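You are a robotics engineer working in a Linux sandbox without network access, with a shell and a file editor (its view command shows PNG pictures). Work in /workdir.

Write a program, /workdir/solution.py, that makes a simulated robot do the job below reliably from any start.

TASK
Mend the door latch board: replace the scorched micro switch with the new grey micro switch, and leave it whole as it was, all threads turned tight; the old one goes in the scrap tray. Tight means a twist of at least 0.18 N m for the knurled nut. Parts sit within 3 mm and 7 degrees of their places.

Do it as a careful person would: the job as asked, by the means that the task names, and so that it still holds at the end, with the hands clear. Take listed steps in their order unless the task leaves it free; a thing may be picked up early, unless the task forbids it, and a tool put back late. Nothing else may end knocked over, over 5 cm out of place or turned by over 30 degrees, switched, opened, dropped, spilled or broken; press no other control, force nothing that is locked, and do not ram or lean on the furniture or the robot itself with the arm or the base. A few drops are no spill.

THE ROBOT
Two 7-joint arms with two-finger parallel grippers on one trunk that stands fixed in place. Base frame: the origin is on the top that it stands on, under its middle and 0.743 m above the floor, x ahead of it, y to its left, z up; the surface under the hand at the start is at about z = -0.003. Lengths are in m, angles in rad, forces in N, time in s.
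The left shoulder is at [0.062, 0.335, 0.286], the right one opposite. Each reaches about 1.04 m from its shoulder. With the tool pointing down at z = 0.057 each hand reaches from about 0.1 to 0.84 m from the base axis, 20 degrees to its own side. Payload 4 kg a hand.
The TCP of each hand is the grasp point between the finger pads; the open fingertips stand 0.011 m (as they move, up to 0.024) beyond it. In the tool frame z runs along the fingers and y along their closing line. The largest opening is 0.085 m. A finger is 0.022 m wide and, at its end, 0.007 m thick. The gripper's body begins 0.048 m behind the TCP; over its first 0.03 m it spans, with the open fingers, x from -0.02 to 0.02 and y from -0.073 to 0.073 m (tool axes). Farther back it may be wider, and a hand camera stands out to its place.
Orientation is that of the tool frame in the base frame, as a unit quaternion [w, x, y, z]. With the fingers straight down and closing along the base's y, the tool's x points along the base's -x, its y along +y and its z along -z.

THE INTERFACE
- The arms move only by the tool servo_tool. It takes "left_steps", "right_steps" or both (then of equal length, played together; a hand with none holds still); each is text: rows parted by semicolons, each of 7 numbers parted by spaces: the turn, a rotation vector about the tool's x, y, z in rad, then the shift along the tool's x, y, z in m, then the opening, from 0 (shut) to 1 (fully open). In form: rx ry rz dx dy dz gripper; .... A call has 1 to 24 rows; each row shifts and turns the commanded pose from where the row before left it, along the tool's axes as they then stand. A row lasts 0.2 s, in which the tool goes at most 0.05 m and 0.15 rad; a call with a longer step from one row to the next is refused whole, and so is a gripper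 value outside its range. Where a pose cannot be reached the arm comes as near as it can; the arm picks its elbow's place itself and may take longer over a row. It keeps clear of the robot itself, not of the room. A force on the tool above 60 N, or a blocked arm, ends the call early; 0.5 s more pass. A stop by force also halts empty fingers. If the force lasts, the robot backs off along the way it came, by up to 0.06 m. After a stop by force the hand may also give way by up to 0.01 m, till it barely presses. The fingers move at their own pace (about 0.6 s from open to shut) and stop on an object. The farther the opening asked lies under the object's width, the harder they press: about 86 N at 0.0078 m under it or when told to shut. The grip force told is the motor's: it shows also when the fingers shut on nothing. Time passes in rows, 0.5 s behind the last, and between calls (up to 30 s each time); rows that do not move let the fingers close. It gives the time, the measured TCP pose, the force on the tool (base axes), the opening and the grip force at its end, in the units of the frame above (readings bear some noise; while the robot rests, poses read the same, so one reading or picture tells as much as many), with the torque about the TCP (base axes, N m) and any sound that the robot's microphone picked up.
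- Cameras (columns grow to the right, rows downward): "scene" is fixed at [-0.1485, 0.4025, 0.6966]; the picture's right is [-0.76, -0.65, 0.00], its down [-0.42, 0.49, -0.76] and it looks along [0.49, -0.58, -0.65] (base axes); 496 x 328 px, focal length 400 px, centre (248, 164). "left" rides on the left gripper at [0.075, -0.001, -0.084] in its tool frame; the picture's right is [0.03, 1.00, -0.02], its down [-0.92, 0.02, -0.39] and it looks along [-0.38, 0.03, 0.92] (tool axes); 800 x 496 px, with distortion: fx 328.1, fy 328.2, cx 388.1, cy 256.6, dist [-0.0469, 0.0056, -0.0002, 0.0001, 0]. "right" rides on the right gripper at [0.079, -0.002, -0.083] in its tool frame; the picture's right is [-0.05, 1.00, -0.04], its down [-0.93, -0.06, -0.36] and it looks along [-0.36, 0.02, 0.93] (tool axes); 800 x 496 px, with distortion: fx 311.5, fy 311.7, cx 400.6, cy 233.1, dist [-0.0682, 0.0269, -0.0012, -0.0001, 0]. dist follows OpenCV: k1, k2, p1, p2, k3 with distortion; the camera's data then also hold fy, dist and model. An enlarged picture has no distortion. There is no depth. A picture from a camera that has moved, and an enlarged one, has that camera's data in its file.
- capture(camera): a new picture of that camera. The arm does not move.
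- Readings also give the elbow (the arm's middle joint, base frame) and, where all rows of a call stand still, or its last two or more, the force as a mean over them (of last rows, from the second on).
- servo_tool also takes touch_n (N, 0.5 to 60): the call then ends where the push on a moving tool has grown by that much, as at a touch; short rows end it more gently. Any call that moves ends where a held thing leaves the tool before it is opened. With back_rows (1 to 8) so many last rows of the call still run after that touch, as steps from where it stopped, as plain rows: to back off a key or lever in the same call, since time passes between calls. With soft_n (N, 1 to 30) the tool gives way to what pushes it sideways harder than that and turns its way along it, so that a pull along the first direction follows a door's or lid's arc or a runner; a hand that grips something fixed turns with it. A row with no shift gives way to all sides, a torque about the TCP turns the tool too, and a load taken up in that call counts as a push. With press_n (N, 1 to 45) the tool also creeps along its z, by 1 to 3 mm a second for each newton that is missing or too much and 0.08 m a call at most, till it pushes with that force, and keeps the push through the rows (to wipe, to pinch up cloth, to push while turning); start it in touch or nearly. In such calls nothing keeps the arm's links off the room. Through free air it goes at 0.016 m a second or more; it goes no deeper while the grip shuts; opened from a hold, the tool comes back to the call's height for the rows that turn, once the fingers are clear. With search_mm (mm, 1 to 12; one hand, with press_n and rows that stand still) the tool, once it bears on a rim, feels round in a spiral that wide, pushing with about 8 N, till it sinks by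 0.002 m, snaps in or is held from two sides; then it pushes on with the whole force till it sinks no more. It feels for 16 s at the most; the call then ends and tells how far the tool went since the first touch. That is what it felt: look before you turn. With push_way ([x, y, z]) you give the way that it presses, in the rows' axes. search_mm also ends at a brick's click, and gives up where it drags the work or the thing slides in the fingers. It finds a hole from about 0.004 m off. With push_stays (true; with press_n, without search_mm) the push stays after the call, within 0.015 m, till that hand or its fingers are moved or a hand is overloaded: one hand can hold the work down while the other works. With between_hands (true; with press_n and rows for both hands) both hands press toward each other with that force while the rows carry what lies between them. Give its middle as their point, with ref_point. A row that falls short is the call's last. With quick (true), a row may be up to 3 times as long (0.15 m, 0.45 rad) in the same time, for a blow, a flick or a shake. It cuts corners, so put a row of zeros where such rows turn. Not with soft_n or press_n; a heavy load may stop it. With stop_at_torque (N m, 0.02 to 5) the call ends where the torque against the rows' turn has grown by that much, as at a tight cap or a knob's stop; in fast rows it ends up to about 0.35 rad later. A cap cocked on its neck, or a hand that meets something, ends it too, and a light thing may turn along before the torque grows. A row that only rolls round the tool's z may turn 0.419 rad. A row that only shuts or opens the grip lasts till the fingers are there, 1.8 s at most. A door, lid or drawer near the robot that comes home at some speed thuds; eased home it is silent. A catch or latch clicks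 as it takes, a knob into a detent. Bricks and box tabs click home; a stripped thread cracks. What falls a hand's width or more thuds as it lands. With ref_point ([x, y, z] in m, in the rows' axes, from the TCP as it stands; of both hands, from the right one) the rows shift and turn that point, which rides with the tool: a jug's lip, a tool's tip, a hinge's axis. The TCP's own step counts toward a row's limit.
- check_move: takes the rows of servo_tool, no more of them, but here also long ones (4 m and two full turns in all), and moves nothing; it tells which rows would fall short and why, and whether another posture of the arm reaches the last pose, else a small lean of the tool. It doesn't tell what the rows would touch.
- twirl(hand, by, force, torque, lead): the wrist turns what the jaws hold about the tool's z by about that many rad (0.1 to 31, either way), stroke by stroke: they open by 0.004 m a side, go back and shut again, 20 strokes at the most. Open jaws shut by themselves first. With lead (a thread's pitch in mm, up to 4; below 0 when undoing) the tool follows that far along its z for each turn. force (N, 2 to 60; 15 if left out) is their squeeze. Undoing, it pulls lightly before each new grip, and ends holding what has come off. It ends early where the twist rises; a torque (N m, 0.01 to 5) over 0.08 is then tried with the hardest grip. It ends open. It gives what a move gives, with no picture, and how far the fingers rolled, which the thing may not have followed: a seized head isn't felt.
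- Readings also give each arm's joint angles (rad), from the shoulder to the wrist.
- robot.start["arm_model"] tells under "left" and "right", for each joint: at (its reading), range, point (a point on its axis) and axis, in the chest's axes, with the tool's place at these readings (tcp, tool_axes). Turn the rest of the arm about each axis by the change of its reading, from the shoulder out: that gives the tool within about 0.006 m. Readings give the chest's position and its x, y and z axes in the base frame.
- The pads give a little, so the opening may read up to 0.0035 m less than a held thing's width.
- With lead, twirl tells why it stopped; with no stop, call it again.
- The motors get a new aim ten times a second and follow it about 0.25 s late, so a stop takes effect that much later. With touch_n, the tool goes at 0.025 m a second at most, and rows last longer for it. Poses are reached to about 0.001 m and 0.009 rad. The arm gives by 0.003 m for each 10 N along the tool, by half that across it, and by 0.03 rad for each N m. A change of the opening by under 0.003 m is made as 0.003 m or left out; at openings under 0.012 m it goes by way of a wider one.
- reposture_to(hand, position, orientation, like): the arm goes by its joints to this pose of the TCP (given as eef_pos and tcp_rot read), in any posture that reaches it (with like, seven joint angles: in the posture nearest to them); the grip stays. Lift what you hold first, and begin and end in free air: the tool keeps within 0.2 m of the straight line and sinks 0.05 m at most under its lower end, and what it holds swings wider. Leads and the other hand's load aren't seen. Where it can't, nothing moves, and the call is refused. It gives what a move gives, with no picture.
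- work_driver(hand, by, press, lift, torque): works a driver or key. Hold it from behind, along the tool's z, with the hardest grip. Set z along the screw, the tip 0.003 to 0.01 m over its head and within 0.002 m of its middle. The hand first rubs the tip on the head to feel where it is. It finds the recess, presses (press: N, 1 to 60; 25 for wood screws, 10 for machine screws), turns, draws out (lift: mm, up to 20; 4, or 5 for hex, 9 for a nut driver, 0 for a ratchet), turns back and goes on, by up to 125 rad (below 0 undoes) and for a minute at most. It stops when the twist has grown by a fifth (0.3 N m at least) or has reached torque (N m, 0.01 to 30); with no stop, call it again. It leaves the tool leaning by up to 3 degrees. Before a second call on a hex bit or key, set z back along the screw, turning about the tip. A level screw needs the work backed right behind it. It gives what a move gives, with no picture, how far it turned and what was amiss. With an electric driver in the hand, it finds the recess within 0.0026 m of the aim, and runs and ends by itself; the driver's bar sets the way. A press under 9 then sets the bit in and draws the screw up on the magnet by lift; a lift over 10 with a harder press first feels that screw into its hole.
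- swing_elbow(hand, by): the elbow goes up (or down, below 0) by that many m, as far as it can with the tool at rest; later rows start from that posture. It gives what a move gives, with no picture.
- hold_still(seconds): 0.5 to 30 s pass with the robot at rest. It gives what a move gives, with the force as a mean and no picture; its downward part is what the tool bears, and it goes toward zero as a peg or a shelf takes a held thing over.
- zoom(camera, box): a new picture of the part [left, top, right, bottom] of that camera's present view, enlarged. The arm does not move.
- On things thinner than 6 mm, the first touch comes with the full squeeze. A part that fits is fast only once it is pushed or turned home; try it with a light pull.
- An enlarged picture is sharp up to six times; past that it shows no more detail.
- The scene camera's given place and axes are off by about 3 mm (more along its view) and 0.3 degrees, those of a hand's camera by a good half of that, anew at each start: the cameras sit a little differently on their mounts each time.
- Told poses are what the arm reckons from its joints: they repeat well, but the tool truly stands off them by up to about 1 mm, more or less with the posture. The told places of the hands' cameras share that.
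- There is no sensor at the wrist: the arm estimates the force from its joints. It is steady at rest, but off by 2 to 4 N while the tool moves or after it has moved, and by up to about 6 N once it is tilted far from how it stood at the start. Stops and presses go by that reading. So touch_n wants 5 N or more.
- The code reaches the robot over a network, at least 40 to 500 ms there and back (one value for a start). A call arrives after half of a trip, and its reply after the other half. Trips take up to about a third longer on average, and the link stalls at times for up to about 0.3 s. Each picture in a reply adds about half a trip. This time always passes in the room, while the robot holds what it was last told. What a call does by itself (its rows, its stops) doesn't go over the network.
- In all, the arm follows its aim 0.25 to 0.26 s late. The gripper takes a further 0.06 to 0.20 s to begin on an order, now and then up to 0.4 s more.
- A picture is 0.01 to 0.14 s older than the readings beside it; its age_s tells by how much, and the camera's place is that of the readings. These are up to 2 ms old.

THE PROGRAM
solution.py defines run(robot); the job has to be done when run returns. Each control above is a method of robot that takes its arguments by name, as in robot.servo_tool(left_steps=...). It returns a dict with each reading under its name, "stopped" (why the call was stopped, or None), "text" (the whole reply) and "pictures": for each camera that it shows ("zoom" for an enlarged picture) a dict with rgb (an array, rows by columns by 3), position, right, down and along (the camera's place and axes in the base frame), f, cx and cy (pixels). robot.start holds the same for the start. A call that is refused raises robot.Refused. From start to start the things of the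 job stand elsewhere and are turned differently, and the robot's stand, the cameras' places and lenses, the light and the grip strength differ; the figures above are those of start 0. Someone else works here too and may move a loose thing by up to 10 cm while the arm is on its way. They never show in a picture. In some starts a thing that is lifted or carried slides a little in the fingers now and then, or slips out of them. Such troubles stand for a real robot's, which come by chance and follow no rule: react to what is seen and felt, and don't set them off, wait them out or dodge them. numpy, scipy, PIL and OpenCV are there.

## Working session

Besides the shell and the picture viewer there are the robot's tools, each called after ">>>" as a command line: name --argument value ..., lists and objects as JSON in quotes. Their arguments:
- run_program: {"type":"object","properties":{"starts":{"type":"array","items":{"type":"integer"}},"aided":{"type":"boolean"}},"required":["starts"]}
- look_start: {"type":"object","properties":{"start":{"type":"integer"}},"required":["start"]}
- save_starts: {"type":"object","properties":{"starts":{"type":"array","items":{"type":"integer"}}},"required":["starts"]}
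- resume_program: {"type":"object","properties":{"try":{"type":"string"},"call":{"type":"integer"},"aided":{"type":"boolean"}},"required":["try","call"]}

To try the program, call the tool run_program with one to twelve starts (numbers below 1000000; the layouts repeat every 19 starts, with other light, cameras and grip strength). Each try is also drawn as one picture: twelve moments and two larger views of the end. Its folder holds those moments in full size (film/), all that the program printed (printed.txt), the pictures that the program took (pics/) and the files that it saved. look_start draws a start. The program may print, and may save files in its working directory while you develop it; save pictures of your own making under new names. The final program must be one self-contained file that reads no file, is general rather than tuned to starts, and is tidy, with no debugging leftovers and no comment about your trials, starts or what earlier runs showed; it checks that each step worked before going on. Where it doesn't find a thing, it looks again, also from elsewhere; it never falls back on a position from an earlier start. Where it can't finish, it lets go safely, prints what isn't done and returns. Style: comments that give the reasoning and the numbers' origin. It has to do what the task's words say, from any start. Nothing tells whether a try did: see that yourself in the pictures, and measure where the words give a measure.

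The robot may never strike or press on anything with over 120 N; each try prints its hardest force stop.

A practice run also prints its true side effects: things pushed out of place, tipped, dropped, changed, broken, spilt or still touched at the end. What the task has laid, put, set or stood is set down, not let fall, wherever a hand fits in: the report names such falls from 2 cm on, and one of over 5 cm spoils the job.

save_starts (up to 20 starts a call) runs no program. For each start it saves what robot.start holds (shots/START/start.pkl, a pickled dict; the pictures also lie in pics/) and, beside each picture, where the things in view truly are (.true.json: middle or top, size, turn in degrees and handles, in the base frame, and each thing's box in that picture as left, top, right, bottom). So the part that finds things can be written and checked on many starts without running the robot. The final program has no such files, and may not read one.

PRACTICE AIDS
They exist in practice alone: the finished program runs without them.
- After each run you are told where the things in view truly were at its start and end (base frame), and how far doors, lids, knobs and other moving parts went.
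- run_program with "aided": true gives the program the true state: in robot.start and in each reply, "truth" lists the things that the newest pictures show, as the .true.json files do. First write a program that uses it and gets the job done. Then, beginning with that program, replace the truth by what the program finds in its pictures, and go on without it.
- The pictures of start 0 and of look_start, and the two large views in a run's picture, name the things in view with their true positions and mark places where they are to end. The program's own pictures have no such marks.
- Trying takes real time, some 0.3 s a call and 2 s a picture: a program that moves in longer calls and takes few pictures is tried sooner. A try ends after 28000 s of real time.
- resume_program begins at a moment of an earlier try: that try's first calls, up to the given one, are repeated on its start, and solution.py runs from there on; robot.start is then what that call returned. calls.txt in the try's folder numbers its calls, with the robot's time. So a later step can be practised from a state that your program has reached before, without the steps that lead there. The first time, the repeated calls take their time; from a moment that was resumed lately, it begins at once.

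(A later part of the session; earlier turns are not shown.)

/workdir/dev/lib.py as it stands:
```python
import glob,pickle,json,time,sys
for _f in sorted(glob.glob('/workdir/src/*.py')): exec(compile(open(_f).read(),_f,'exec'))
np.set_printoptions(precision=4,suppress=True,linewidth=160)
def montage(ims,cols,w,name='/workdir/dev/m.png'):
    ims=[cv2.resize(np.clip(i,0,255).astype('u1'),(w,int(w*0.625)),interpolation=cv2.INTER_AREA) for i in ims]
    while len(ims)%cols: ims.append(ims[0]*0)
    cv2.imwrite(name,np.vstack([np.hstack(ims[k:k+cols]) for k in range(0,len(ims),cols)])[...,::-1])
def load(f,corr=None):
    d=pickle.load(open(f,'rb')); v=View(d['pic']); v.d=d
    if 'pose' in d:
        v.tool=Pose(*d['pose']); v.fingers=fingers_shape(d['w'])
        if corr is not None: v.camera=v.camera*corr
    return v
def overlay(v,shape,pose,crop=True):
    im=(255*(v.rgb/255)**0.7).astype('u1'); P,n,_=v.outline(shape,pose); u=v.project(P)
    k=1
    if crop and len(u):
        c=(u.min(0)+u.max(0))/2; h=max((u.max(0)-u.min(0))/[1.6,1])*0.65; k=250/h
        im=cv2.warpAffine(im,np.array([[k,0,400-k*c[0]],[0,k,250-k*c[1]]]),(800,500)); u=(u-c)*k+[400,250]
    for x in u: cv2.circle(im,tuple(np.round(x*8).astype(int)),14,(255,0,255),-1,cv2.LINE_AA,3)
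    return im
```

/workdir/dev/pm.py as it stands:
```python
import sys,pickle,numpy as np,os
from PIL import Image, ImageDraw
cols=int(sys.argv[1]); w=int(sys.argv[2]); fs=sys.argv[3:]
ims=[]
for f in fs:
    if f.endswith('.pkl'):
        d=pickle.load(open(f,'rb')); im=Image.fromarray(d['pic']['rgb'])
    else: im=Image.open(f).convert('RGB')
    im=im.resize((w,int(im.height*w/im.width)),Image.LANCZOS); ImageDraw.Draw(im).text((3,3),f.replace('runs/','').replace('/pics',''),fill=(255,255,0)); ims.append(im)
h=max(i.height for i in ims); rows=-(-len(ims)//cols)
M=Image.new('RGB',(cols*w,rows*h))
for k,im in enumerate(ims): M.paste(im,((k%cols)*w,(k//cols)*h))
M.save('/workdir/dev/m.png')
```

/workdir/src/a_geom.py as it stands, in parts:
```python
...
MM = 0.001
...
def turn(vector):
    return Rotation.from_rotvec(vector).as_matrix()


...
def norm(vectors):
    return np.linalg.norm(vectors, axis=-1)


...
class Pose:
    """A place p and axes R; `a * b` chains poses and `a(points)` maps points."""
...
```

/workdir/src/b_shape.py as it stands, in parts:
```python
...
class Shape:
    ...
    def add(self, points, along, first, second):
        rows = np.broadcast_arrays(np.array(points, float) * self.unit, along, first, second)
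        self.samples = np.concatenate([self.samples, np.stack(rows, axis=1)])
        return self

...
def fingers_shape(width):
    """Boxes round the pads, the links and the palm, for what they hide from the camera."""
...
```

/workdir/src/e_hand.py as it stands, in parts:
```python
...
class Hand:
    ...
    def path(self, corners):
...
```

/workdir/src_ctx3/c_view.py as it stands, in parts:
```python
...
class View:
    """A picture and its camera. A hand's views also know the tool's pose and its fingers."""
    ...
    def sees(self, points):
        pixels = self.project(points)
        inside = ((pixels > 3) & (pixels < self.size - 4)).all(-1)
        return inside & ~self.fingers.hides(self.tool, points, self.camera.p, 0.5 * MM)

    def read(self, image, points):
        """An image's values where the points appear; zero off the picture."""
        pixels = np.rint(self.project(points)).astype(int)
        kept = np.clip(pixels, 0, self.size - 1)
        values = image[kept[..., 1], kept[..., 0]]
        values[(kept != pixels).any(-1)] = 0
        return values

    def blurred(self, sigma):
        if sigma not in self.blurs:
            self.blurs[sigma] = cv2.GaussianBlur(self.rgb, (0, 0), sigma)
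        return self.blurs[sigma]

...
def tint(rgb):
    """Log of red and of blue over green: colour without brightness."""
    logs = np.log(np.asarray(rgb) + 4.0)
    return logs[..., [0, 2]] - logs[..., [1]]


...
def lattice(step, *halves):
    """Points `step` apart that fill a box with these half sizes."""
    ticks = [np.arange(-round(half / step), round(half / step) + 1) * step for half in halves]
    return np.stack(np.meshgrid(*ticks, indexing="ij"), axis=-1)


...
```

>>> run_program --starts '[76,78,80,82,84,85,86,88,89,90,92,94]' --aided true

```text
start 76: the program ran to its end; ended at 1038 s after 507 calls; force stops 0; side effects: none; picture: runs/019_start76/film.png
truly, at the start (base frame, m): cam lever middle [0.246, -0.081, 0.017], turned -88.0 degrees; cam lever middle [0.249, -0.169, 0.017], turned -88.0 degrees; red micro switch middle [0.204, -0.071, 0.017], turned -178.0 degrees; grey micro switch middle [0.119, -0.171, 0.002], turned -8.0 degrees; blue micro switch middle [0.207, -0.16, 0.017], turned -178.0 degrees; keeper bar middle [0.21, -0.115, 0.029], turned -88.0 degrees; knurled nut middle [0.207, -0.038, 0.033], turned -88.0 degrees; knurled nut middle [0.213, -0.191, 0.034], turned 6.0 degrees; scorched micro switch middle [0.206, -0.116, 0.017], turned -178.0 degrees; latch scrap top [0.264, 0.134, 0.001], turned -97.0 degrees; latch leaflet middle [0.505, -0.094, 0.14], turned -95.0 degrees; switch carton middle [0.514, 0.298, 0.031], turned -118.0 degrees; scrap tray middle [0.264, 0.134, 0.01], turned -97.0 degrees; kitchen cleaner spray middle [0.328, 0.364, 0.132], turned -173.0 degrees
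truly, at the end (base frame, m): cam lever middle [0.246, -0.081, 0.017], turned -88.0 degrees; cam lever middle [0.249, -0.169, 0.017], turned -88.0 degrees; red micro switch middle [0.204, -0.071, 0.017], turned -178.0 degrees; grey micro switch middle [0.206, -0.116, 0.017], turned -178.0 degrees; blue micro switch middle [0.207, -0.16, 0.017], turned -178.0 degrees; keeper bar middle [0.21, -0.115, 0.029], turned -88.0 degrees; knurled nut middle [0.207, -0.038, 0.033], turned 102.0 degrees; knurled nut middle [0.213, -0.191, 0.033], turned -66.0 degrees; scorched micro switch middle [0.266, 0.134, 0.005], turned 173.0 degrees; latch scrap top [0.264, 0.134, 0.001], turned -97.0 degrees; scrap tray middle [0.264, 0.134, 0.01], turned -97.0 degrees; switch carton middle [0.514, 0.298, 0.031], turned -118.0 degrees
The board is mended.

start 78: the program ran to its end; ended at 990 s after 509 calls; force stops 0; side effects: none; picture: runs/019_start78/film.png
truly, at the start (base frame, m): cam lever middle [0.241, -0.104, 0.022], turned -49.0 degrees; cam lever middle [0.302, -0.175, 0.022], turned -49.0 degrees; red micro switch middle [0.199, -0.123, 0.021], turned -139.0 degrees; grey micro switch middle [0.237, 0.016, 0.005], turned 111.0 degrees; blue micro switch middle [0.262, -0.196, 0.021], turned -139.0 degrees; keeper bar middle [0.233, -0.156, 0.034], turned -49.0 degrees; knurled nut middle [0.18, -0.094, 0.04], turned 89.0 degrees; knurled nut middle [0.286, -0.218, 0.039], turned 128.0 degrees; scorched micro switch middle [0.231, -0.159, 0.021], turned -139.0 degrees; latch scrap top [0.113, 0.088, 0.004], turned -41.0 degrees; latch leaflet middle [0.509, -0.024, 0.128], turned -38.0 degrees; cleaner bottle middle [0.506, -0.356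, 0.126], turned -172.0 degrees
truly, at the end (base frame, m): cam lever middle [0.241, -0.104, 0.022], turned -49.0 degrees; cam lever middle [0.302, -0.175, 0.022], turned -49.0 degrees; red micro switch middle [0.199, -0.123, 0.021], turned -139.0 degrees; grey micro switch middle [0.231, -0.16, 0.021], turned -139.0 degrees; blue micro switch middle [0.262, -0.196, 0.021], turned -139.0 degrees; keeper bar middle [0.233, -0.156, 0.034], turned -49.0 degrees; knurled nut middle [0.18, -0.094, 0.039], turned -18.0 degrees; knurled nut middle [0.286, -0.218, 0.039], turned 35.0 degrees; scorched micro switch middle [0.113, 0.089, 0.009], turned 169.0 degrees; latch scrap top [0.113, 0.088, 0.004], turned -41.0 degrees; latch leaflet middle [0.509, -0.024, 0.128], turned -38.0 degrees
The board is mended.

start 80: the program ran to its end; ended at 1020 s after 677 calls; force stops 0; side effects: none; picture: runs/019_start80/film.png
truly, at the start (base frame, m): cam lever middle [0.405, -0.034, 0.013], turned 175.0 degrees; cam lever middle [0.313, -0.026, 0.013], turned 175.0 degrees; red micro switch middle [0.42, 0.009, 0.012], turned 85.0 degrees; grey micro switch middle [0.214, 0.072, -0.003], turned -83.0 degrees; blue micro switch middle [0.327, 0.017, 0.012], turned 85.0 degrees; keeper bar middle [0.374, 0.008, 0.025], turned 175.0 degrees; knurled nut middle [0.454, 0.002, 0.03], turned 175.0 degrees; knurled nut middle [0.294, 0.015, 0.03], turned 175.0 degrees; scorched micro switch middle [0.374, 0.013, 0.012], turned 85.0 degrees; latch scrap top [0.665, -0.075, -0.005], turned -179.0 degrees; latch leaflet middle [0.318, -0.18, 0.128], turned 175.0 degrees; scrap tray middle [0.665, -0.075, 0.005], turned -179.0 degrees
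truly, at the end (base frame, m): cam lever middle [0.405, -0.034, 0.013], turned 175.0 degrees; cam lever middle [0.313, -0.026, 0.013], turned 175.0 degrees; red micro switch middle [0.421, 0.009, 0.012], turned 85.0 degrees; grey micro switch middle [0.374, 0.012, 0.012], turned 85.0 degrees; blue micro switch middle [0.327, 0.016, 0.012], turned 85.0 degrees; keeper bar middle [0.375, 0.008, 0.025], turned 175.0 degrees; knurled nut middle [0.454, 0.002, 0.03], turned 56.0 degrees; knurled nut middle [0.294, 0.015, 0.03], turned -14.0 degrees; scorched micro switch middle [0.665, -0.075, 0.0], turned 1.0 degrees; latch scrap top [0.665, -0.075, -0.005], turned -179.0 degrees
The board is mended.

start 82: the program ran to its end; ended at 483 s after 304 calls; force stops 0; side effects: none; picture: runs/019_start82/film.png
truly, at the start (base frame, m): cam lever middle [0.223, -0.101, 0.018], turned -94.0 degrees; cam lever middle [0.217, -0.188, 0.018], turned -94.0 degrees; red micro switch middle [0.183, -0.086, 0.017], turned 176.0 degrees; grey micro switch middle [-0.016, -0.291, 0.002], turned 75.0 degrees; blue micro switch middle [0.176, -0.175, 0.017], turned 176.0 degrees; keeper bar middle [0.183, -0.13, 0.029], turned -94.0 degrees; knurled nut middle [0.189, -0.054, 0.034], turned -94.0 degrees; knurled nut middle [0.178, -0.206, 0.034], turned -94.0 degrees; scorched micro switch middle [0.179, -0.131, 0.017], turned 176.0 degrees; latch scrap top [0.274, 0.142, 0.001], turned -107.0 degrees; latte mug middle [0.26, -0.343, 0.065], turned -176.0 degrees; latch leaflet middle [0.498, -0.139, 0.135], turned -88.0 degrees; kitchen cleaner spray middle [0.363, -0.534, 0.132], turned 108.0 degrees; switch carton middle [0.571, 0.307, 0.032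], turned -27.0 degrees; scrap tray middle [0.274, 0.142, 0.01], turned -107.0 degrees
truly, at the end (base frame, m): cam lever middle [0.223, -0.101, 0.018], turned -94.0 degrees; cam lever middle [0.217, -0.188, 0.018], turned -94.0 degrees; red micro switch middle [0.183, -0.086, 0.017], turned 176.0 degrees; grey micro switch middle [-0.016, -0.291, 0.002], turned 75.0 degrees; blue micro switch middle [0.176, -0.175, 0.017], turned 176.0 degrees; keeper bar middle [0.06, -0.141, 0.004], turned -124.0 degrees; knurled nut middle [0.16, 0.02, 0.004], turned 52.0 degrees; knurled nut middle [0.1, -0.2, 0.004], turned -6.0 degrees; scorched micro switch middle [0.275, 0.142, 0.006], turned 163.0 degrees; latch scrap top [0.274, 0.142, 0.001], turned -107.0 degrees; bleach bottle middle [-0.127, -0.421, 0.13], turned -175.0 degrees; scrap tray middle [0.274, 0.142, 0.01], turned -107.0 degrees; kitchen cleaner spray middle [0.363, -0.534, 0.132], turned 108.0 degrees; latch leaflet middle [0.498, -0.139, 0.135], turned -88.0 degrees
Setback: the arm fell short of its aim
Setback: the arm fell short of its aim
Setback: stopped in row 1 (right hand): the arm was blocked (arm near the other arm); the commanded pose is now the measured one
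Setback: stopped in row 1 (right hand): the arm was blocked (arm near the other arm); the commanded pose is now the measured one
Setback: the arm fell short of its aim
Not done: put in the new switch; put back the keeper bar; put on the first nut; put on the second nut; tighten the second nut; tighten the first nut; take the hand away

start 84: the program ran to its end; ended at 222 s after 178 calls; force stops 0; side effects: none; picture: runs/019_start84/film.png
truly, at the start (base frame, m): cam lever middle [0.569, -0.042, 0.015], turned 177.0 degrees; cam lever middle [0.468, -0.036, 0.015], turned 177.0 degrees; red micro switch middle [0.585, 0.006, 0.014], turned 87.0 degrees; grey micro switch middle [0.292, 0.112, -0.003], turned -104.0 degrees; blue micro switch middle [0.482, 0.011, 0.014], turned 87.0 degrees; keeper bar middle [0.534, 0.003, 0.028], turned 177.0 degrees; knurled nut middle [0.623, -0.001, 0.034], turned 177.0 degrees; knurled nut middle [0.446, 0.008, 0.034], turned 46.0 degrees; scorched micro switch middle [0.534, 0.008, 0.014], turned 87.0 degrees; latch scrap top [0.777, -0.071, -0.005], turned -177.0 degrees; latch leaflet middle [0.434, -0.268, 0.125], turned -170.0 degrees; tumbler middle [0.841, 0.178, 0.037], turned -7.0 degrees; scrap tray middle [0.777, -0.071, 0.005], turned -177.0 degrees
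truly, at the end (base frame, m): cam lever middle [0.569, -0.042, 0.015], turned 177.0 degrees; cam lever middle [0.468, -0.036, 0.015], turned 177.0 degrees; red micro switch middle [0.585, 0.006, 0.014], turned 87.0 degrees; grey micro switch middle [0.292, 0.112, -0.003], turned -104.0 degrees; blue micro switch middle [0.482, 0.011, 0.014], turned 87.0 degrees; keeper bar middle [0.534, 0.003, 0.028], turned 177.0 degrees; knurled nut middle [0.623, -0.001, 0.034], turned 177.0 degrees; knurled nut middle [0.446, 0.008, 0.034], turned 46.0 degrees; scorched micro switch middle [0.534, 0.008, 0.014], turned 87.0 degrees; latch scrap top [0.777, -0.071, -0.005], turned -177.0 degrees; scrap tray middle [0.777, -0.071, 0.005], turned -177.0 degrees; tumbler middle [0.841, 0.178, 0.037], turned -7.0 degrees; latch leaflet middle [0.434, -0.268, 0.125], turned -170.0 degrees; latte mug middle [1.027, 0.043, 0.059], turned -44.0 degrees
Setback: the latch board could not be measured
Setback: the latch board could not be measured
Setback: the first nut is not on its stud
Setback: the first nut is not on its stud
Setback: the first nut is not on its stud
Setback: the first nut is not on its stud
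Setback: the first nut is not on its stud
Not done: take off the first nut; take off the second nut; take off the keeper bar; put the scorched switch in the tray; put in the new switch; put back the keeper bar; put on the first nut; put on the second nut; tighten the second nut; tighten the first nut; take the hand away

start 85: the program ran to its end; ended at 1042 s after 505 calls; force stops 0; side effects: none; picture: runs/019_start85/film.png
truly, at the start (base frame, m): cam lever middle [0.265, -0.175, 0.02], turned -91.0 degrees; cam lever middle [0.263, -0.264, 0.02], turned -91.0 degrees; red micro switch middle [0.223, -0.163, 0.02], turned 179.0 degrees; grey micro switch middle [0.342, -0.175, 0.004], turned -151.0 degrees; blue micro switch middle [0.221, -0.253, 0.02], turned 179.0 degrees; keeper bar middle [0.226, -0.207, 0.032], turned -91.0 degrees; knurled nut middle [0.228, -0.13, 0.037], turned -145.0 degrees; knurled nut middle [0.224, -0.285, 0.037], turned -91.0 degrees; scorched micro switch middle [0.222, -0.208, 0.02], turned 179.0 degrees; latch scrap top [0.302, 0.051, 0.003], turned -87.0 degrees; cleaner bottle middle [0.511, -0.483, 0.125], turned 164.0 degrees; travel mug middle [0.355, -0.478, 0.087], turned 146.0 degrees; latch leaflet middle [0.531, -0.112, 0.134], turned -100.0 degrees; scrap tray middle [0.302, 0.051, 0.013], turned -87.0 degrees; bleach bottle middle [0.341, 0.25, 0.133], turned 106.0 degrees; switch carton middle [0.603, 0.254, 0.033], turned -102.0 degrees
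truly, at the end (base frame, m): cam lever middle [0.265, -0.175, 0.02], turned -91.0 degrees; cam lever middle [0.263, -0.264, 0.02], turned -91.0 degrees; red micro switch middle [0.223, -0.163, 0.02], turned 179.0 degrees; grey micro switch middle [0.222, -0.209, 0.02], turned 179.0 degrees; blue micro switch middle [0.221, -0.253, 0.02], turned 179.0 degrees; keeper bar middle [0.226, -0.207, 0.032], turned -91.0 degrees; knurled nut middle [0.228, -0.13, 0.037], turned 129.0 degrees; knurled nut middle [0.224, -0.285, 0.037], turned 11.0 degrees; scorched micro switch middle [0.303, 0.052, 0.008], turned -177.0 degrees; latch scrap top [0.302, 0.051, 0.003], turned -87.0 degrees; bleach bottle middle [0.341, 0.25, 0.133], turned 106.0 degrees; scrap tray middle [0.302, 0.051, 0.013], turned -87.0 degrees
The board is mended.

start 86: the program ran to its end; ended at 958 s after 503 calls; force stops 0; side effects: none; picture: runs/019_start86/film.png
truly, at the start (base frame, m): cam lever middle [0.281, -0.008, 0.014], turned -86.0 degrees; cam lever middle [0.287, -0.095, 0.014], turned -86.0 degrees; red micro switch middle [0.239, 0.0, 0.013], turned -176.0 degrees; grey micro switch middle [0.319, 0.062, -0.001], turned 90.0 degrees; blue micro switch middle [0.246, -0.088, 0.013], turned -176.0 degrees; keeper bar middle [0.246, -0.043, 0.026], turned -86.0 degrees; knurled nut middle [0.24, 0.033, 0.03], turned -86.0 degrees; knurled nut middle [0.252, -0.118, 0.03], turned -86.0 degrees; scorched micro switch middle [0.242, -0.044, 0.013], turned -176.0 degrees; latch scrap top [0.304, 0.226, -0.002], turned -100.0 degrees; latch leaflet middle [0.493, -0.143, 0.13], turned -94.0 degrees; pepper mill middle [0.333, 0.414, 0.084], turned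 -124.0 degrees; switch carton middle [0.537, 0.457, 0.031], turned -21.0 degrees; scrap tray middle [0.304, 0.226, 0.007], turned -100.0 degrees; latte mug middle [0.464, -0.536, 0.061], turned -56.0 degrees; cordless drill middle [0.244, -0.541, 0.105], turned 19.0 degrees
truly, at the end (base frame, m): cam lever middle [0.281, -0.008, 0.014], turned -86.0 degrees; cam lever middle [0.287, -0.095, 0.014], turned -86.0 degrees; red micro switch middle [0.239, 0.0, 0.013], turned -176.0 degrees; grey micro switch middle [0.243, -0.044, 0.013], turned -176.0 degrees; blue micro switch middle [0.246, -0.089, 0.013], turned -176.0 degrees; keeper bar middle [0.246, -0.043, 0.026], turned -86.0 degrees; knurled nut middle [0.24, 0.033, 0.03], turned 4.0 degrees; knurled nut middle [0.252, -0.118, 0.03], turned -104.0 degrees; scorched micro switch middle [0.306, 0.226, 0.002], turned -158.0 degrees; latch scrap top [0.304, 0.226, -0.002], turned -100.0 degrees; pepper mill middle [0.333, 0.414, 0.084], turned -124.0 degrees; scrap tray middle [0.304, 0.226, 0.007], turned -100.0 degrees
The board is mended.

start 88: the program ran to its end; ended at 884 s after 510 calls; force stops 0; side effects: none; picture: runs/019_start88/film.png
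truly, at the start (base frame, m): cam lever middle [0.401, 0.057, 0.021], turned -174.0 degrees; cam lever middle [0.312, 0.047, 0.021], turned -174.0 degrees; red micro switch middle [0.408, 0.1, 0.02], turned 96.0 degrees; grey micro switch middle [0.546, 0.052, 0.005], turned 175.0 degrees; blue micro switch middle [0.318, 0.09, 0.02], turned 96.0 degrees; keeper bar middle [0.364, 0.091, 0.032], turned -174.0 degrees; knurled nut middle [0.442, 0.099, 0.039], turned -152.0 degrees; knurled nut middle [0.287, 0.083, 0.037], turned -174.0 degrees; scorched micro switch middle [0.363, 0.095, 0.02], turned 96.0 degrees; latch scrap top [0.644, 0.06, 0.004], turned -168.0 degrees; latch leaflet middle [0.488, -0.172, 0.135], turned -167.0 degrees; travel mug middle [0.79, 0.323, 0.087], turned 90.0 degrees; scrap tray middle [0.644, 0.06, 0.013], turned -168.0 degrees
truly, at the end (base frame, m): cam lever middle [0.401, 0.057, 0.021], turned -174.0 degrees; cam lever middle [0.312, 0.047, 0.021], turned -174.0 degrees; red micro switch middle [0.408, 0.1, 0.02], turned 96.0 degrees; grey micro switch middle [0.363, 0.095, 0.02], turned 96.0 degrees; blue micro switch middle [0.318, 0.09, 0.02], turned 96.0 degrees; keeper bar middle [0.365, 0.091, 0.032], turned -174.0 degrees; knurled nut middle [0.442, 0.099, 0.037], turned 53.0 degrees; knurled nut middle [0.287, 0.083, 0.037], turned -65.0 degrees; scorched micro switch middle [0.643, 0.06, 0.008], turned 132.0 degrees; latch scrap top [0.645, 0.06, 0.004], turned -168.0 degrees
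The board is mended.

start 89: the program ran to its end; ended at 824 s after 502 calls; force stops 0; side effects: none; picture: runs/019_start89/film.png
truly, at the start (base frame, m): cam lever middle [0.287, 0.117, 0.022], turned -141.0 degrees; cam lever middle [0.213, 0.058, 0.022], turned -141.0 degrees; red micro switch middle [0.269, 0.16, 0.021], turned 129.0 degrees; grey micro switch middle [0.392, 0.138, 0.005], turned -90.0 degrees; blue micro switch middle [0.193, 0.099, 0.021], turned 129.0 degrees; keeper bar middle [0.235, 0.127, 0.034], turned -141.0 degrees; knurled nut middle [0.299, 0.179, 0.041], turned -60.0 degrees; knurled nut middle [0.17, 0.075, 0.039], turned -141.0 degrees; scorched micro switch middle [0.231, 0.13, 0.021], turned 129.0 degrees; latch scrap top [0.48, 0.232, 0.004], turned -139.0 degrees; latch leaflet middle [0.408, -0.076, 0.132], turned -141.0 degrees; kitchen cleaner spray middle [0.659, 0.396, 0.135], turned -111.0 degrees; scrap tray middle [0.48, 0.232, 0.013], turned -139.0 degrees
truly, at the end (base frame, m): cam lever middle [0.287, 0.117, 0.022], turned -141.0 degrees; cam lever middle [0.213, 0.058, 0.022], turned -141.0 degrees; red micro switch middle [0.269, 0.16, 0.021], turned 129.0 degrees; grey micro switch middle [0.231, 0.13, 0.021], turned 129.0 degrees; blue micro switch middle [0.194, 0.099, 0.021], turned 129.0 degrees; keeper bar middle [0.235, 0.127, 0.034], turned -142.0 degrees; knurled nut middle [0.299, 0.179, 0.039], turned -102.0 degrees; knurled nut middle [0.171, 0.075, 0.039], turned -138.0 degrees; scorched micro switch middle [0.479, 0.232, 0.009], turned 162.0 degrees; latch scrap top [0.481, 0.232, 0.004], turned -139.0 degrees; latch leaflet middle [0.408, -0.076, 0.132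], turned -141.0 degrees; scrap tray middle [0.481, 0.232, 0.013], turned -139.0 degrees
The board is mended.

start 90: the program ran to its end; ended at 1059 s after 608 calls; force stops 1, the hardest at 60 N; side effects: none; picture: runs/019_start90/film.png
truly, at the start (base frame, m): cam lever middle [0.48, 0.01, 0.02], turned -179.0 degrees; cam lever middle [0.393, 0.008, 0.02], turned -179.0 degrees; red micro switch middle [0.491, 0.052, 0.019], turned 91.0 degrees; grey micro switch middle [0.277, 0.16, 0.004], turned 164.0 degrees; blue micro switch middle [0.402, 0.05, 0.019], turned 91.0 degrees; keeper bar middle [0.448, 0.047, 0.031], turned -179.0 degrees; knurled nut middle [0.523, 0.048, 0.036], turned -27.0 degrees; knurled nut middle [0.372, 0.045, 0.035], turned -179.0 degrees; scorched micro switch middle [0.447, 0.051, 0.019], turned 91.0 degrees; latch scrap top [0.739, -0.01, 0.003], turned 178.0 degrees; latch leaflet middle [0.442, -0.275, 0.14], turned -178.0 degrees; kitchen cleaner spray middle [0.581, 0.211, 0.134], turned 76.0 degrees; pepper mill middle [0.368, 0.344, 0.089], turned -13.0 degrees; latte mug middle [0.772, 0.211, 0.067], turned 16.0 degrees; scrap tray middle [0.739, -0.01, 0.012], turned 178.0 degrees
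truly, at the end (base frame, m): cam lever middle [0.48, 0.01, 0.02], turned -179.0 degrees; cam lever middle [0.393, 0.008, 0.02], turned -179.0 degrees; red micro switch middle [0.491, 0.052, 0.019], turned 91.0 degrees; grey micro switch middle [0.447, 0.05, 0.019], turned 91.0 degrees; blue micro switch middle [0.403, 0.049, 0.019], turned 91.0 degrees; keeper bar middle [0.448, 0.046, 0.031], turned -179.0 degrees; knurled nut middle [0.523, 0.048, 0.035], turned 177.0 degrees; knurled nut middle [0.372, 0.045, 0.035], turned 24.0 degrees; scorched micro switch middle [0.739, -0.008, 0.008], turned 58.0 degrees; latch scrap top [0.739, -0.007, 0.003], turned 178.0 degrees; kitchen cleaner spray middle [0.581, 0.211, 0.134], turned 76.0 degrees
Setback: the arm fell short of its aim
Setback: stopped in row 3 (left hand): the force on the tool passed its limit at 60 N (the readings are from after the stop); the commanded pose is now the measured one
The board is mended.

start 92: the program ran to its end; ended at 135 s after 86 calls; force stops 0; side effects: none; picture: runs/019_start92/film.png
truly, at the start (base frame, m): cam lever middle [0.31, -0.167, 0.017], turned -91.0 degrees; cam lever middle [0.309, -0.257, 0.017], turned -91.0 degrees; red micro switch middle [0.268, -0.155, 0.016], turned 179.0 degrees; grey micro switch middle [0.373, -0.023, 0.001], turned -64.0 degrees; blue micro switch middle [0.266, -0.246, 0.016], turned 179.0 degrees; keeper bar middle [0.272, -0.199, 0.028], turned -91.0 degrees; knurled nut middle [0.273, -0.121, 0.034], turned -158.0 degrees; knurled nut middle [0.27, -0.277, 0.034], turned -102.0 degrees; scorched micro switch middle [0.267, -0.2, 0.016], turned 179.0 degrees; latch scrap top [0.337, 0.09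, -0.001], turned -92.0 degrees; latch leaflet middle [0.531, -0.239, 0.125], turned -86.0 degrees; scrap tray middle [0.337, 0.09, 0.009], turned -92.0 degrees
truly, at the end (base frame, m): cam lever middle [0.31, -0.167, 0.017], turned -91.0 degrees; cam lever middle [0.309, -0.257, 0.017], turned -91.0 degrees; red micro switch middle [0.268, -0.155, 0.016], turned 179.0 degrees; grey micro switch middle [0.373, -0.023, 0.001], turned -64.0 degrees; blue micro switch middle [0.266, -0.246, 0.016], turned 179.0 degrees; keeper bar middle [0.272, -0.199, 0.028], turned -91.0 degrees; knurled nut middle [0.273, -0.121, 0.034], turned -158.0 degrees; knurled nut middle [0.27, -0.277, 0.034], turned -102.0 degrees; scorched micro switch middle [0.267, -0.2, 0.016], turned 179.0 degrees; latch scrap top [0.337, 0.09, -0.001], turned -92.0 degrees; latch leaflet middle [0.531, -0.239, 0.125], turned -86.0 degrees
Setback: the latch board was not found
Setback: the latch board was not found
Setback: the latch board was not found
Setback: the latch board was not found
Setback: the latch board was not found
Not done: find the board, the tray and the new switch; take off the first nut; take off the second nut; take off the keeper bar; put the scorched switch in the tray; put in the new switch; put back the keeper bar; put on the first nut; put on the second nut; tighten the second nut; tighten the first nut; take the hand away

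start 94: the program ran to its end; ended at 1048 s after 625 calls; force stops 0; side effects: none; picture: runs/019_start94/film.png
truly, at the start (base frame, m): cam lever middle [0.249, -0.064, 0.02], turned -85.0 degrees; cam lever middle [0.257, -0.152, 0.02], turned -85.0 degrees; red micro switch middle [0.207, -0.056, 0.02], turned -175.0 degrees; grey micro switch middle [0.117, -0.207, 0.004], turned -110.0 degrees; keeper bar middle [0.215, -0.1, 0.032], turned -85.0 degrees; knurled nut middle [0.208, -0.023, 0.038], turned 162.0 degrees; knurled nut middle [0.221, -0.177, 0.037], turned -7.0 degrees; scorched micro switch middle [0.211, -0.101, 0.02], turned -175.0 degrees; latch scrap top [0.249, 0.16, 0.003], turned -81.0 degrees; latch leaflet middle [0.52, -0.178, 0.139], turned -84.0 degrees; pepper mill middle [0.252, -0.296, 0.09], turned -41.0 degrees; cordless drill middle [0.333, -0.576, 0.111], turned 76.0 degrees; switch carton middle [0.559, 0.311, 0.035], turned -77.0 degrees; scrap tray middle [0.249, 0.16, 0.013], turned -81.0 degrees; latte mug middle [0.306, 0.386, 0.067], turned 141.0 degrees
truly, at the end (base frame, m): cam lever middle [0.249, -0.064, 0.02], turned -85.0 degrees; cam lever middle [0.257, -0.152, 0.02], turned -85.0 degrees; red micro switch middle [0.206, -0.056, 0.02], turned -175.0 degrees; grey micro switch middle [0.211, -0.101, 0.02], turned -175.0 degrees; blue micro switch middle [0.215, -0.146, 0.02], turned -175.0 degrees; keeper bar middle [0.214, -0.099, 0.032], turned -85.0 degrees; knurled nut middle [0.208, -0.023, 0.037], turned -109.0 degrees; knurled nut middle [0.221, -0.177, 0.037], turned 51.0 degrees; scorched micro switch middle [0.249, 0.16, 0.008], turned -171.0 degrees; latte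 mug middle [0.306, 0.386, 0.067], turned 141.0 degrees; scrap tray middle [0.249, 0.16, 0.013], turned -81.0 degrees
The board is mended.
```

```bash
cd /workdir
sh() { sed 's/q3,7 //; s/ servo//; s/Tz [-0-9.]* //; s/{.touch_n.: \([0-9]*\)}/T\1/' | cut -c1-${1:-200}; }
grep -B9 -A1 SETBACK runs/019_start90/log.txt | sh; echo ----; grep -B7 -m2 SETBACK runs/019_start82/log.txt | sh; echo ----; grep "board" runs/019_start84/log.txt | sh 170 | head -12;  echo ----; grep "board" runs/019_start92/log.txt | head -5 | sh
```

```text
254 t417 l 18 0.00  [735.2 -10 108.6] F [0.3 0.1 -1.5] w 0.0148 50.4 [-0.31 1.07] el [0.42 0.18 0.43] 
    sight scrap tray score 0.95 [0.738 -0.01 -0] [0.53 1.12 0.05] ERR [-0.7 -0.5 0.9] yaw 178.1/178.0 tilt 0.0/0
    held scorched switch score 0.88 [0.739 -0.016 0.083] [0.13 0.04 -0.16] [-0 0 -0] ERR [-0.9 0.1 0.7] yaw 88.4/88.0 tilt 9.0/9
257 t419 l 5 0.00  [736.5 -9.4 52] F [-0.4 -0.7 -1.3] w 0.0148 49.7 [-0.3 1.06] el [0.43 0.18 0.41] 
258 t420 l 2 0.00  [736.6 -9.4 52.1] F [-0.5 -1 -1.1] w 0.0148 49.8 [-0.3 1.06] el [0.43 0.18 0.41] 
259 t424 l 15 0.00 T8 [737.5 -9.7 30.7] F [-2.6 0.9 5.4] w 0.0148 50.4 [-0.3 1.06] el [0.44 0.18 0.4] 
    lowered [1.04 -0.343 -1.126]
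260 t425 l 2 0.31  [737.5 -9.5 30.5] F [-1.7 0.2 -2.7] w 0.0268 0.0 [-0.3 1.06] el [0.43 0.18 0.4] 
261 t427 l 5 0.31  [736.8 -9.6 54.1] F [2.9 0.1 -2.5] w 0.0268 0.0 [-0.3 1.06] el [0.43 0.18 0.41] 
    SETBACK the arm fell short of its aim attempt>scrap_scorched>scrap>release_at>let_go>move>follow
262 t428 l 3 0.31  [736.9 -9.7 53.6] F [2.5 0 -1.8] w 0.0268 0.0 [-0.3 1.06] el [0.43 0.18 0.41] 
--
421 t680 l 2 0.22  [371.7 44.8 63.3] F [-0.6 -1.3 -0.7] w 0.0224 18.4 [0.77 -1.23] el [0.16 0.06 0.6] 
422 t684 l 10 0.22  [371.6 44.7 63.1] F [-1.4 1.4 1] w 0.0224 18.6 [-0.96 1.08] el [0.37 0.3 0.56] 
423 t685 l 2 0.35  [371.7 44.9 62] F [0.3 -1 -1.7] w 0.0307 0.1 [-0.96 1.08] el [0.37 0.29 0.56] 
424 t688 l 10 0.35  [371.5 44.1 62.4] F [-1.2 0.1 -2.1] w 0.0307 0.0 [0.88 -1.16] el [0.14 0.05 0.58] 
425 t689 l 2 0.35  [372.2 44.2 63.3] F [-0.3 0.7 -2.4] w 0.0307 0.0 [0.88 -1.15] el [0.14 0.05 0.59] 
426 t690 l 2 0.22  [371.7 44.4 63.3] F [-0.1 0.2 -2.3] w 0.0224 18.4 [0.88 -1.15] el [0.14 0.05 0.59] 
427 t694 l 10 0.22  [372.1 44.7 63.2] F [-0.3 1.9 -0.7] w 0.0224 17.8 [-0.96 1.07] el [0.37 0.29 0.56] 
428 t695 l 2 0.35  [371.6 44.7 62.7] F [1 -0.6 -0.3] w 0.0304 0.1 [-0.96 1.07] el [0.37 0.29 0.56] 
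429 t696 l 10 0.35  [371.3 39 62.8] F [-0.5 -0.1 -1.3] w 0.0304 0.0 [-0.42 0.73] el [0.3 0.22 0.62] ['stops so far: 1, the hardest at 60 N', 'stopped in row 3 (left hand): the force on the tool passed
    SETBACK stopped in row 3 (left hand): the force on the tool passed its limit at 60 N (the readings are from after the stop); the commanded pose is now the measured one attempt><lambda>>tighten>str
430 t698 l 3 0.35  [371 39.1 62.8] F [-1.1 0.6 -1.6] w 0.0304 0.1 [-0.43 0.74] el [0.3 0.22 0.62] ['stops so far: 1, the hardest at 60 N']
----
286 check left hand would fall short: row 16, 17, 18, 19, 20 (row 16: the arm would meet the robot's body; short by 0.014 m and 0.017 rad; another posture of the arm reaches the last pose)
287 check left hand would fall short: row 18, 19, 20 (row 18: the arm would meet the other arm; short by 0.032 m and 0.035 rad; another posture of the arm reaches the last pose)
288 check left hand would fall short: row 14, 15, 16, 17, 18, 19 (row 14: the arm would meet the robot's body; short by 0.004 m and 0.017 rad; another posture of the arm reaches the last pose)
289 check left hand would fall short: row 14, 15, 16 (row 14: the arm would meet the robot's body; short by 0.069 m and 0.105 rad; another posture of the arm reaches the last pose)
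    go_over 18 36 cost 40.87 gap [-0.052] route gap -0.03355 top 0.102 [0.625 -1.708 0.053 -1.695 0.585 -0.073]
291 t466 l 24 0.54  [191.6 -21.1 102.1] F [-0.5 0.3 -0.3] w 0.046 0.0 [-0.02 0.25] el [0.07 0.12 0.65] 
292 t470 l 23 0.54  [56.3 -228.3 101.6] F [-1.2 -0.3 -1.4] w 0.046 0.1 [-0.22 0.92] el [0 0.01 0.55] 
    SETBACK the arm fell short of its aim attempt><lambda>>fit_in>take>go_over>follow
293 t471 l 3 0.54  [56.9 -228.3 102] F [-1.3 0.2 -1.4] w 0.046 0.1 [-0.22 0.92] el [0 0.01 0.56] 
294 t472 l 2 0.68  [56.9 -228.1 101.8] F [-1.5 1.1 -1.6] w 0.0581 0.0 [-0.22 0.92] el [0 0.01 0.56] 
295 t474 l 5 0.68  [56.8 -227.9 118.7] F [-1.4 1.3 -0.9] w 0.0581 0.0 [-0.23 0.94] el [0.01 0.02 0.56] 
    SETBACK the arm fell short of its aim attempt>recover>let_go>move>follow
----
    board? [0] True
    board? [0 0.48 0.5 0.6 0.35 0.49 0.49 0.48 0.49 0.61 0.32 0.49 0.49] True
    board score 0.44 [0.522 -0 0.011] 187.6 ERR [-12 -3.3 17.7] yaw 177.4/177.0 tilt 0.0/0 size 0.196
    board score 0.21 [0.522 0.003 0.012] 180.3 ERR [-11.7 0.2 17.7] yaw 178.3/177.0 tilt 0.0/0 size 0.196
    SETBACK the latch board could not be measured attempt>survey>measure_board
    board? [0] True
    board? [0 0.5 0.5 0.63 0.33 0.49 0.5 0.5 0.5 0.65 0.29 0.5 0.49] True
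    board score 0.46 [0.522 -0 0.009] 188.4 ERR [-11.7 -3.3 16.5] yaw 177.3/177.0 tilt 0.0/0 size 0.196
    board score 0.13 [0.522 -0.001 0.006] 184 ERR [-11.7 -4.2 12.6] yaw 175.3/177.0 tilt 0.0/0 size 0.196
    SETBACK the latch board could not be measured attempt>survey>measure_board
    board? [0] True
    board? [0 0.5 0.5 0.63 0.3 0.49 0.49 0.49 0.61 0.63 0.27 0.49 0.49] True
----
    board? [0] True
    board? [0 0.13 0.13 0.11 0.17 0.17 0.15] True
    board? [0 0.11 0.11 0.11 0.09 0.13 0.13] True
    board? [0 0.11 0.11 0.1 0.1 0.15 0.12] True
    SETBACK the latch board was not found attempt>survey>find_board
```

```bash
cd /workdir && ls runs/019_start92/pics | grep png | head -12 | tr '\n' ' '; ls runs/019_start84/pics | grep png | head -14 | tr '\n' ' '; ls runs/019_start84/*.jpg | head -5
```

```text
000_left.png 000_right.png 000_scene.png 008_scene.png 011_zoom.png 012_left.png 016_left.png 019_left.png 023_left.png 028_scene.png 031_zoom.png 032_left.png 000_left.png 000_right.png 000_scene.png 008_scene.png 011_zoom.png 012_left.png 016_left.png 019_left.png 023_left.png 026_left.png 030_left.png 033_left.png 037_left.png 038_zoom.png runs/019_start84/o027_board.jpg
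runs/019_start84/o035_board.jpg
runs/019_start84/o061_board.jpg
runs/019_start84/o069_board.jpg
runs/019_start84/o095_board.jpg
```

```bash
cd /workdir && python3 dev/pm.py 3 540 runs/019_start92/pics/01[269]_left.png runs/019_start84/pics/01[26]_left.png runs/019_start84/o035_board.jpg; sed -n '5,22p' runs/019_start84/calls.txt | cut -c1-40 | tr '\n' '|'; head -12 runs/019_start84/log.txt | cut -c1-130; grep -n "^429 \|^43[0-9] " runs/019_start90/calls.txt | cut -c1-200
```

```text
5 22.5 s capture|6 22.7 s check_move|7 24.6 s servo_tool|8 24.7 s zoom|9 24.9 s capture|10 25.2 s check_move|11 27.9 s servo_tool|12 28.0 s capture|13 29.5 s check_move|14 32.1 s servo_tool|15 32.1 s capture|16 32.4 s check_move|17 35.0 s servo_tool|18 35.0 s capture|19 35.3 s check_move|20 37.9 s servo_tool|21 38.0 s capture|22 38.2 s check_move|1 t2 servo r 9 1.00  [365.8 -182.3 429.5] F [-0.9 0.1 0.8] Tz -0.04 w 0.0852 0.1 q3,7 [-0.65 2.63] el [0.09 -0.34 0.7] 
2 t6 servo l 12 1.00  [365.5 182.2 429] F [0.7 -0.1 -1.1] Tz 0.09 w 0.0852 0.1 q3,7 [-1.02 2.72] el [0.11 0.36 0.7] 
3 t14 repos r 1   [385.1 -192.5 1174] F [-1.1 0.1 -0.7] Tz -0.11 w 0.0852 0.0 q3,7 [-0.36 0.02] el [0.06 -0.34 0.71] 
4 t22 repos l 1   [330.6 102 432.7] F [0.1 1.3 -1] Tz -0.15 w 0.0852 0.0 q3,7 [0 0.01] el [0.1 0.31 0.7] 
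    go_over 0 1 cost 0.0001478 gap [0.056] route gap 0.05647 top 0.4327 [0.332 -0.763 0.38 0 -0 -0.25]
7 t25 servo l 7 1.00  [299.9 99.7 379.9] F [-1.5 2.1 0.3] Tz 0.13 w 0.0852 0.0 q3,7 [-0.04 0.01] el [0.02 0.37 0.7] 
    board? [0] True
    go_over 0 1 cost 4.564e-05 gap [0.057] route gap 0.05647 top 0.38 [0.483 -1.097 0.38 0 -0 -0.3]
11 t28 servo l 11 1.00  [280.5 -100.3 380] F [-1.2 1.8 -0.4] Tz -0.13 w 0.0852 0.1 q3,7 [-0.24 -0.05] el [0.12 0.27 0.7] 
    board? [0 0.48 0.5 0.6 0.35 0.49 0.49 0.48 0.49 0.61 0.32 0.49 0.49] True
    go_over 60 135 cost 0.001592 gap [0.053] route gap 0.05272 top 0.38 [0.317 -0.887 0.377 0.016 0.002 -0.15]
14 t32 servo l 10 1.00  [260.4 84.2 376.9] F [-2.5 -0.6 1] Tz 0.09 w 0.0852 0.0 q3,7 [-0.14 0] el [0.03 0.36 0.7] 
429:429 696.4 s servo_tool
430:430 697.5 s servo_tool
431:431 698.7 s servo_tool
432:432 700.3 s servo_tool
433:433 700.4 s check_move
434:434 703.3 s servo_tool
435:435 703.4 s check_move
436:436 703.5 s check_move
437:437 705.0 s servo_tool
438:438 706.0 s servo_tool
439:439 706.0 s zoom
```

View /workdir/dev/m.png

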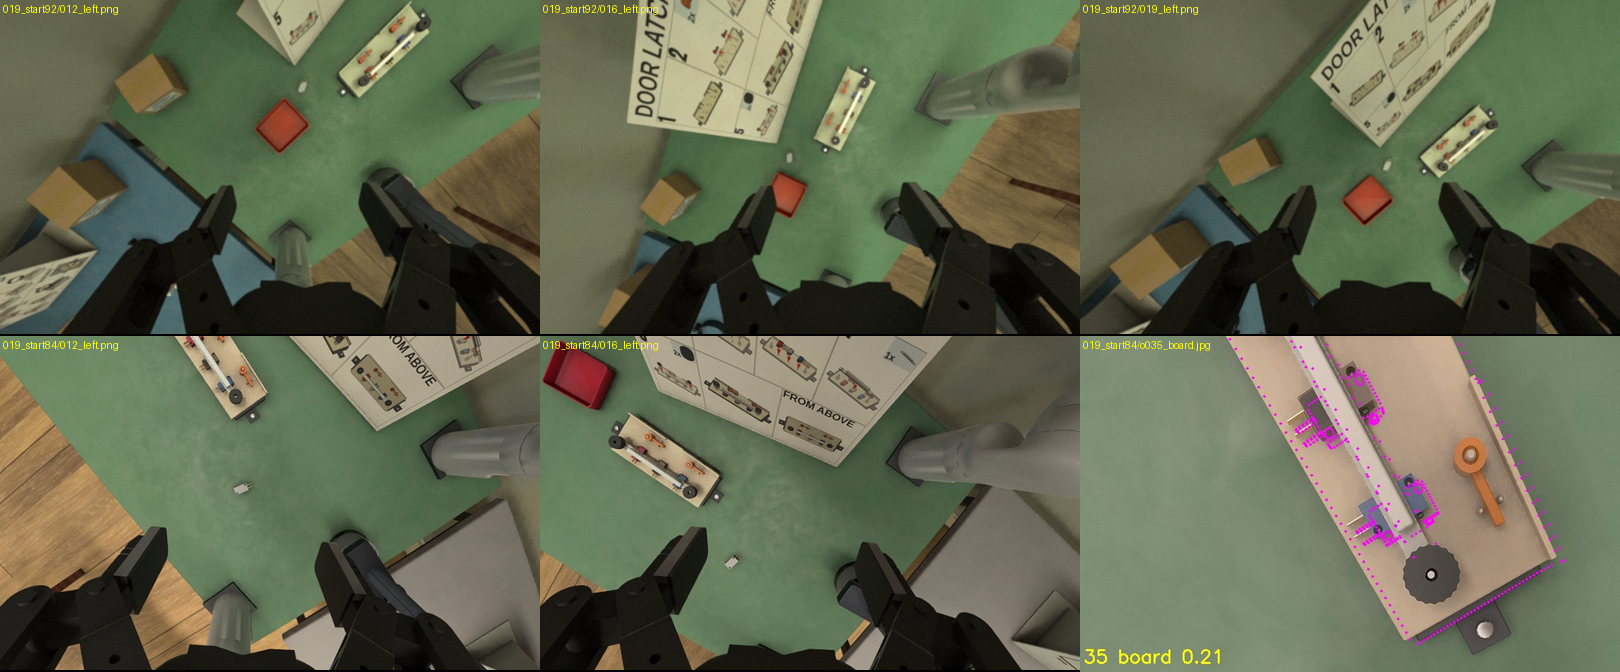

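```bash
cd /workdir && cat >> dev/lib.py <<'EOF'
def run_views(run,limit=999):
    """hand views of a dev run, in order: v.call, v.zoomed, v.truth"""
    V=pickle.load(open(run+'/views.pkl','rb')); fs=[f for f in sorted(glob.glob(run+'/pics/*.png'),key=lambda f:int(f.split('/')[-1].split('_')[0])) if '000_' not in f and 'scene' not in f]
    out=[]
    for (n,(cp,cR,tp,tR,w,T)),f in list(zip(sorted(V.items()),fs))[:limit]:
        j=f[:-4]+'.json'; import os
        d=json.load(open(j if os.path.exists(j) else run+'/pics/000_left.json')); d=d.get('camera',d) if isinstance(d.get('camera'),dict) else d
        d['rgb']=cv2.imread(f)[...,::-1]; v=View(d); v.camera=Pose(cp,cR); v.tool=Pose(tp,tR); v.fingers=fingers_shape(w); v.call=n; v.zoomed='zoom' in f; v.truth=T; v.file=f; out.append(v)
    return out
def true_board(views):
    b=[t for v in views for t in v.truth if t['name']=='keeper bar'][0]; s=b['size'][0]/0.18
    return Pose(np.subtract(b['centre'],[0,0,0.03355*s]),turn(np.radians(b['yaw'])*Z)),s
EOF
cat runs/019_start92/pics/012_left.json | head -c 300; cat > dev/t1.py <<'EOF'
exec(open('/workdir/dev/lib.py').read())
np.set_printoptions(precision=2)
for run in sorted(glob.glob('runs/01[179]_*')):
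    V=run_views(run,12); B,s=true_board(V); W=[v for v in V if not v.zoomed]
    g=[t for v in V for t in v.truth if t['name'].startswith('grey')][0]; G=np.add(g['centre'],[0,0,.005])+lattice(MM,3*MM,3*MM,0).reshape(-1,3)
    P=B(np.array([(x,y,15.8) for x in range(-95,96,10) for y in (20,25)])*s*MM)
    v=min(W,key=lambda v:norm(v.camera.p-B.p)+9*(not v.sees(P).all())+9*(not v.sees(G).all()))
    M=B(np.array([(x,y,0) for x in range(-95,96,10) for y in (-60,-70,90)])*s*MM)
    m,p,gr=[np.median(v.read(v.blurred(1),Q),axis=0) for Q in (M,P,G)]
    t=tint(v.blurred(1))[cv2.erode(v.mat,np.ones((15,15)))>0]-tint(m)
    print(run[-7:],'mat',m.round(),tint(m),'plate',tint(p)-tint(m),'%.1f'%(p[1]/m[1]),'grey',tint(gr)-tint(m),'%.1f'%(gr[1]/m[1]),'spread',np.percentile(t,[0.5,99.5],axis=0).T.ravel(),'in mask',v.read(v.mat,P).mean().round(1),v.read(v.mat,G).mean().round(1))
EOF
python3 dev/t1.py
```

```text
{"position": [0.3413, 0.0661, 0.4769], "right": [-0.7197, -0.6918, -0.0596], "down": [-0.6826, 0.6893, 0.2427], "along": [-0.1268, 0.2153, -0.9683], "f": 248.9, "cx": 408.9, "cy": 240.6, "fy": 248.9, "dist": [-0.0192, 0.0094, 0.0005, 0.0008, 0], "model": "radial", "age_s": 0.081}Traceback (most recent call last):
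  File "/workdir/dev/t1.py", line 1, in <module>
    exec(open('/workdir/dev/lib.py').read())
    ~~~~^^^^^^^^^^^^^^^^^^^^^^^^^^^^^^^^^^^^
  File "<string>", line 2, in <module>
  File "/workdir/src/h_take.py", line 4
    def load(self):
IndentationError: unexpected indent
```

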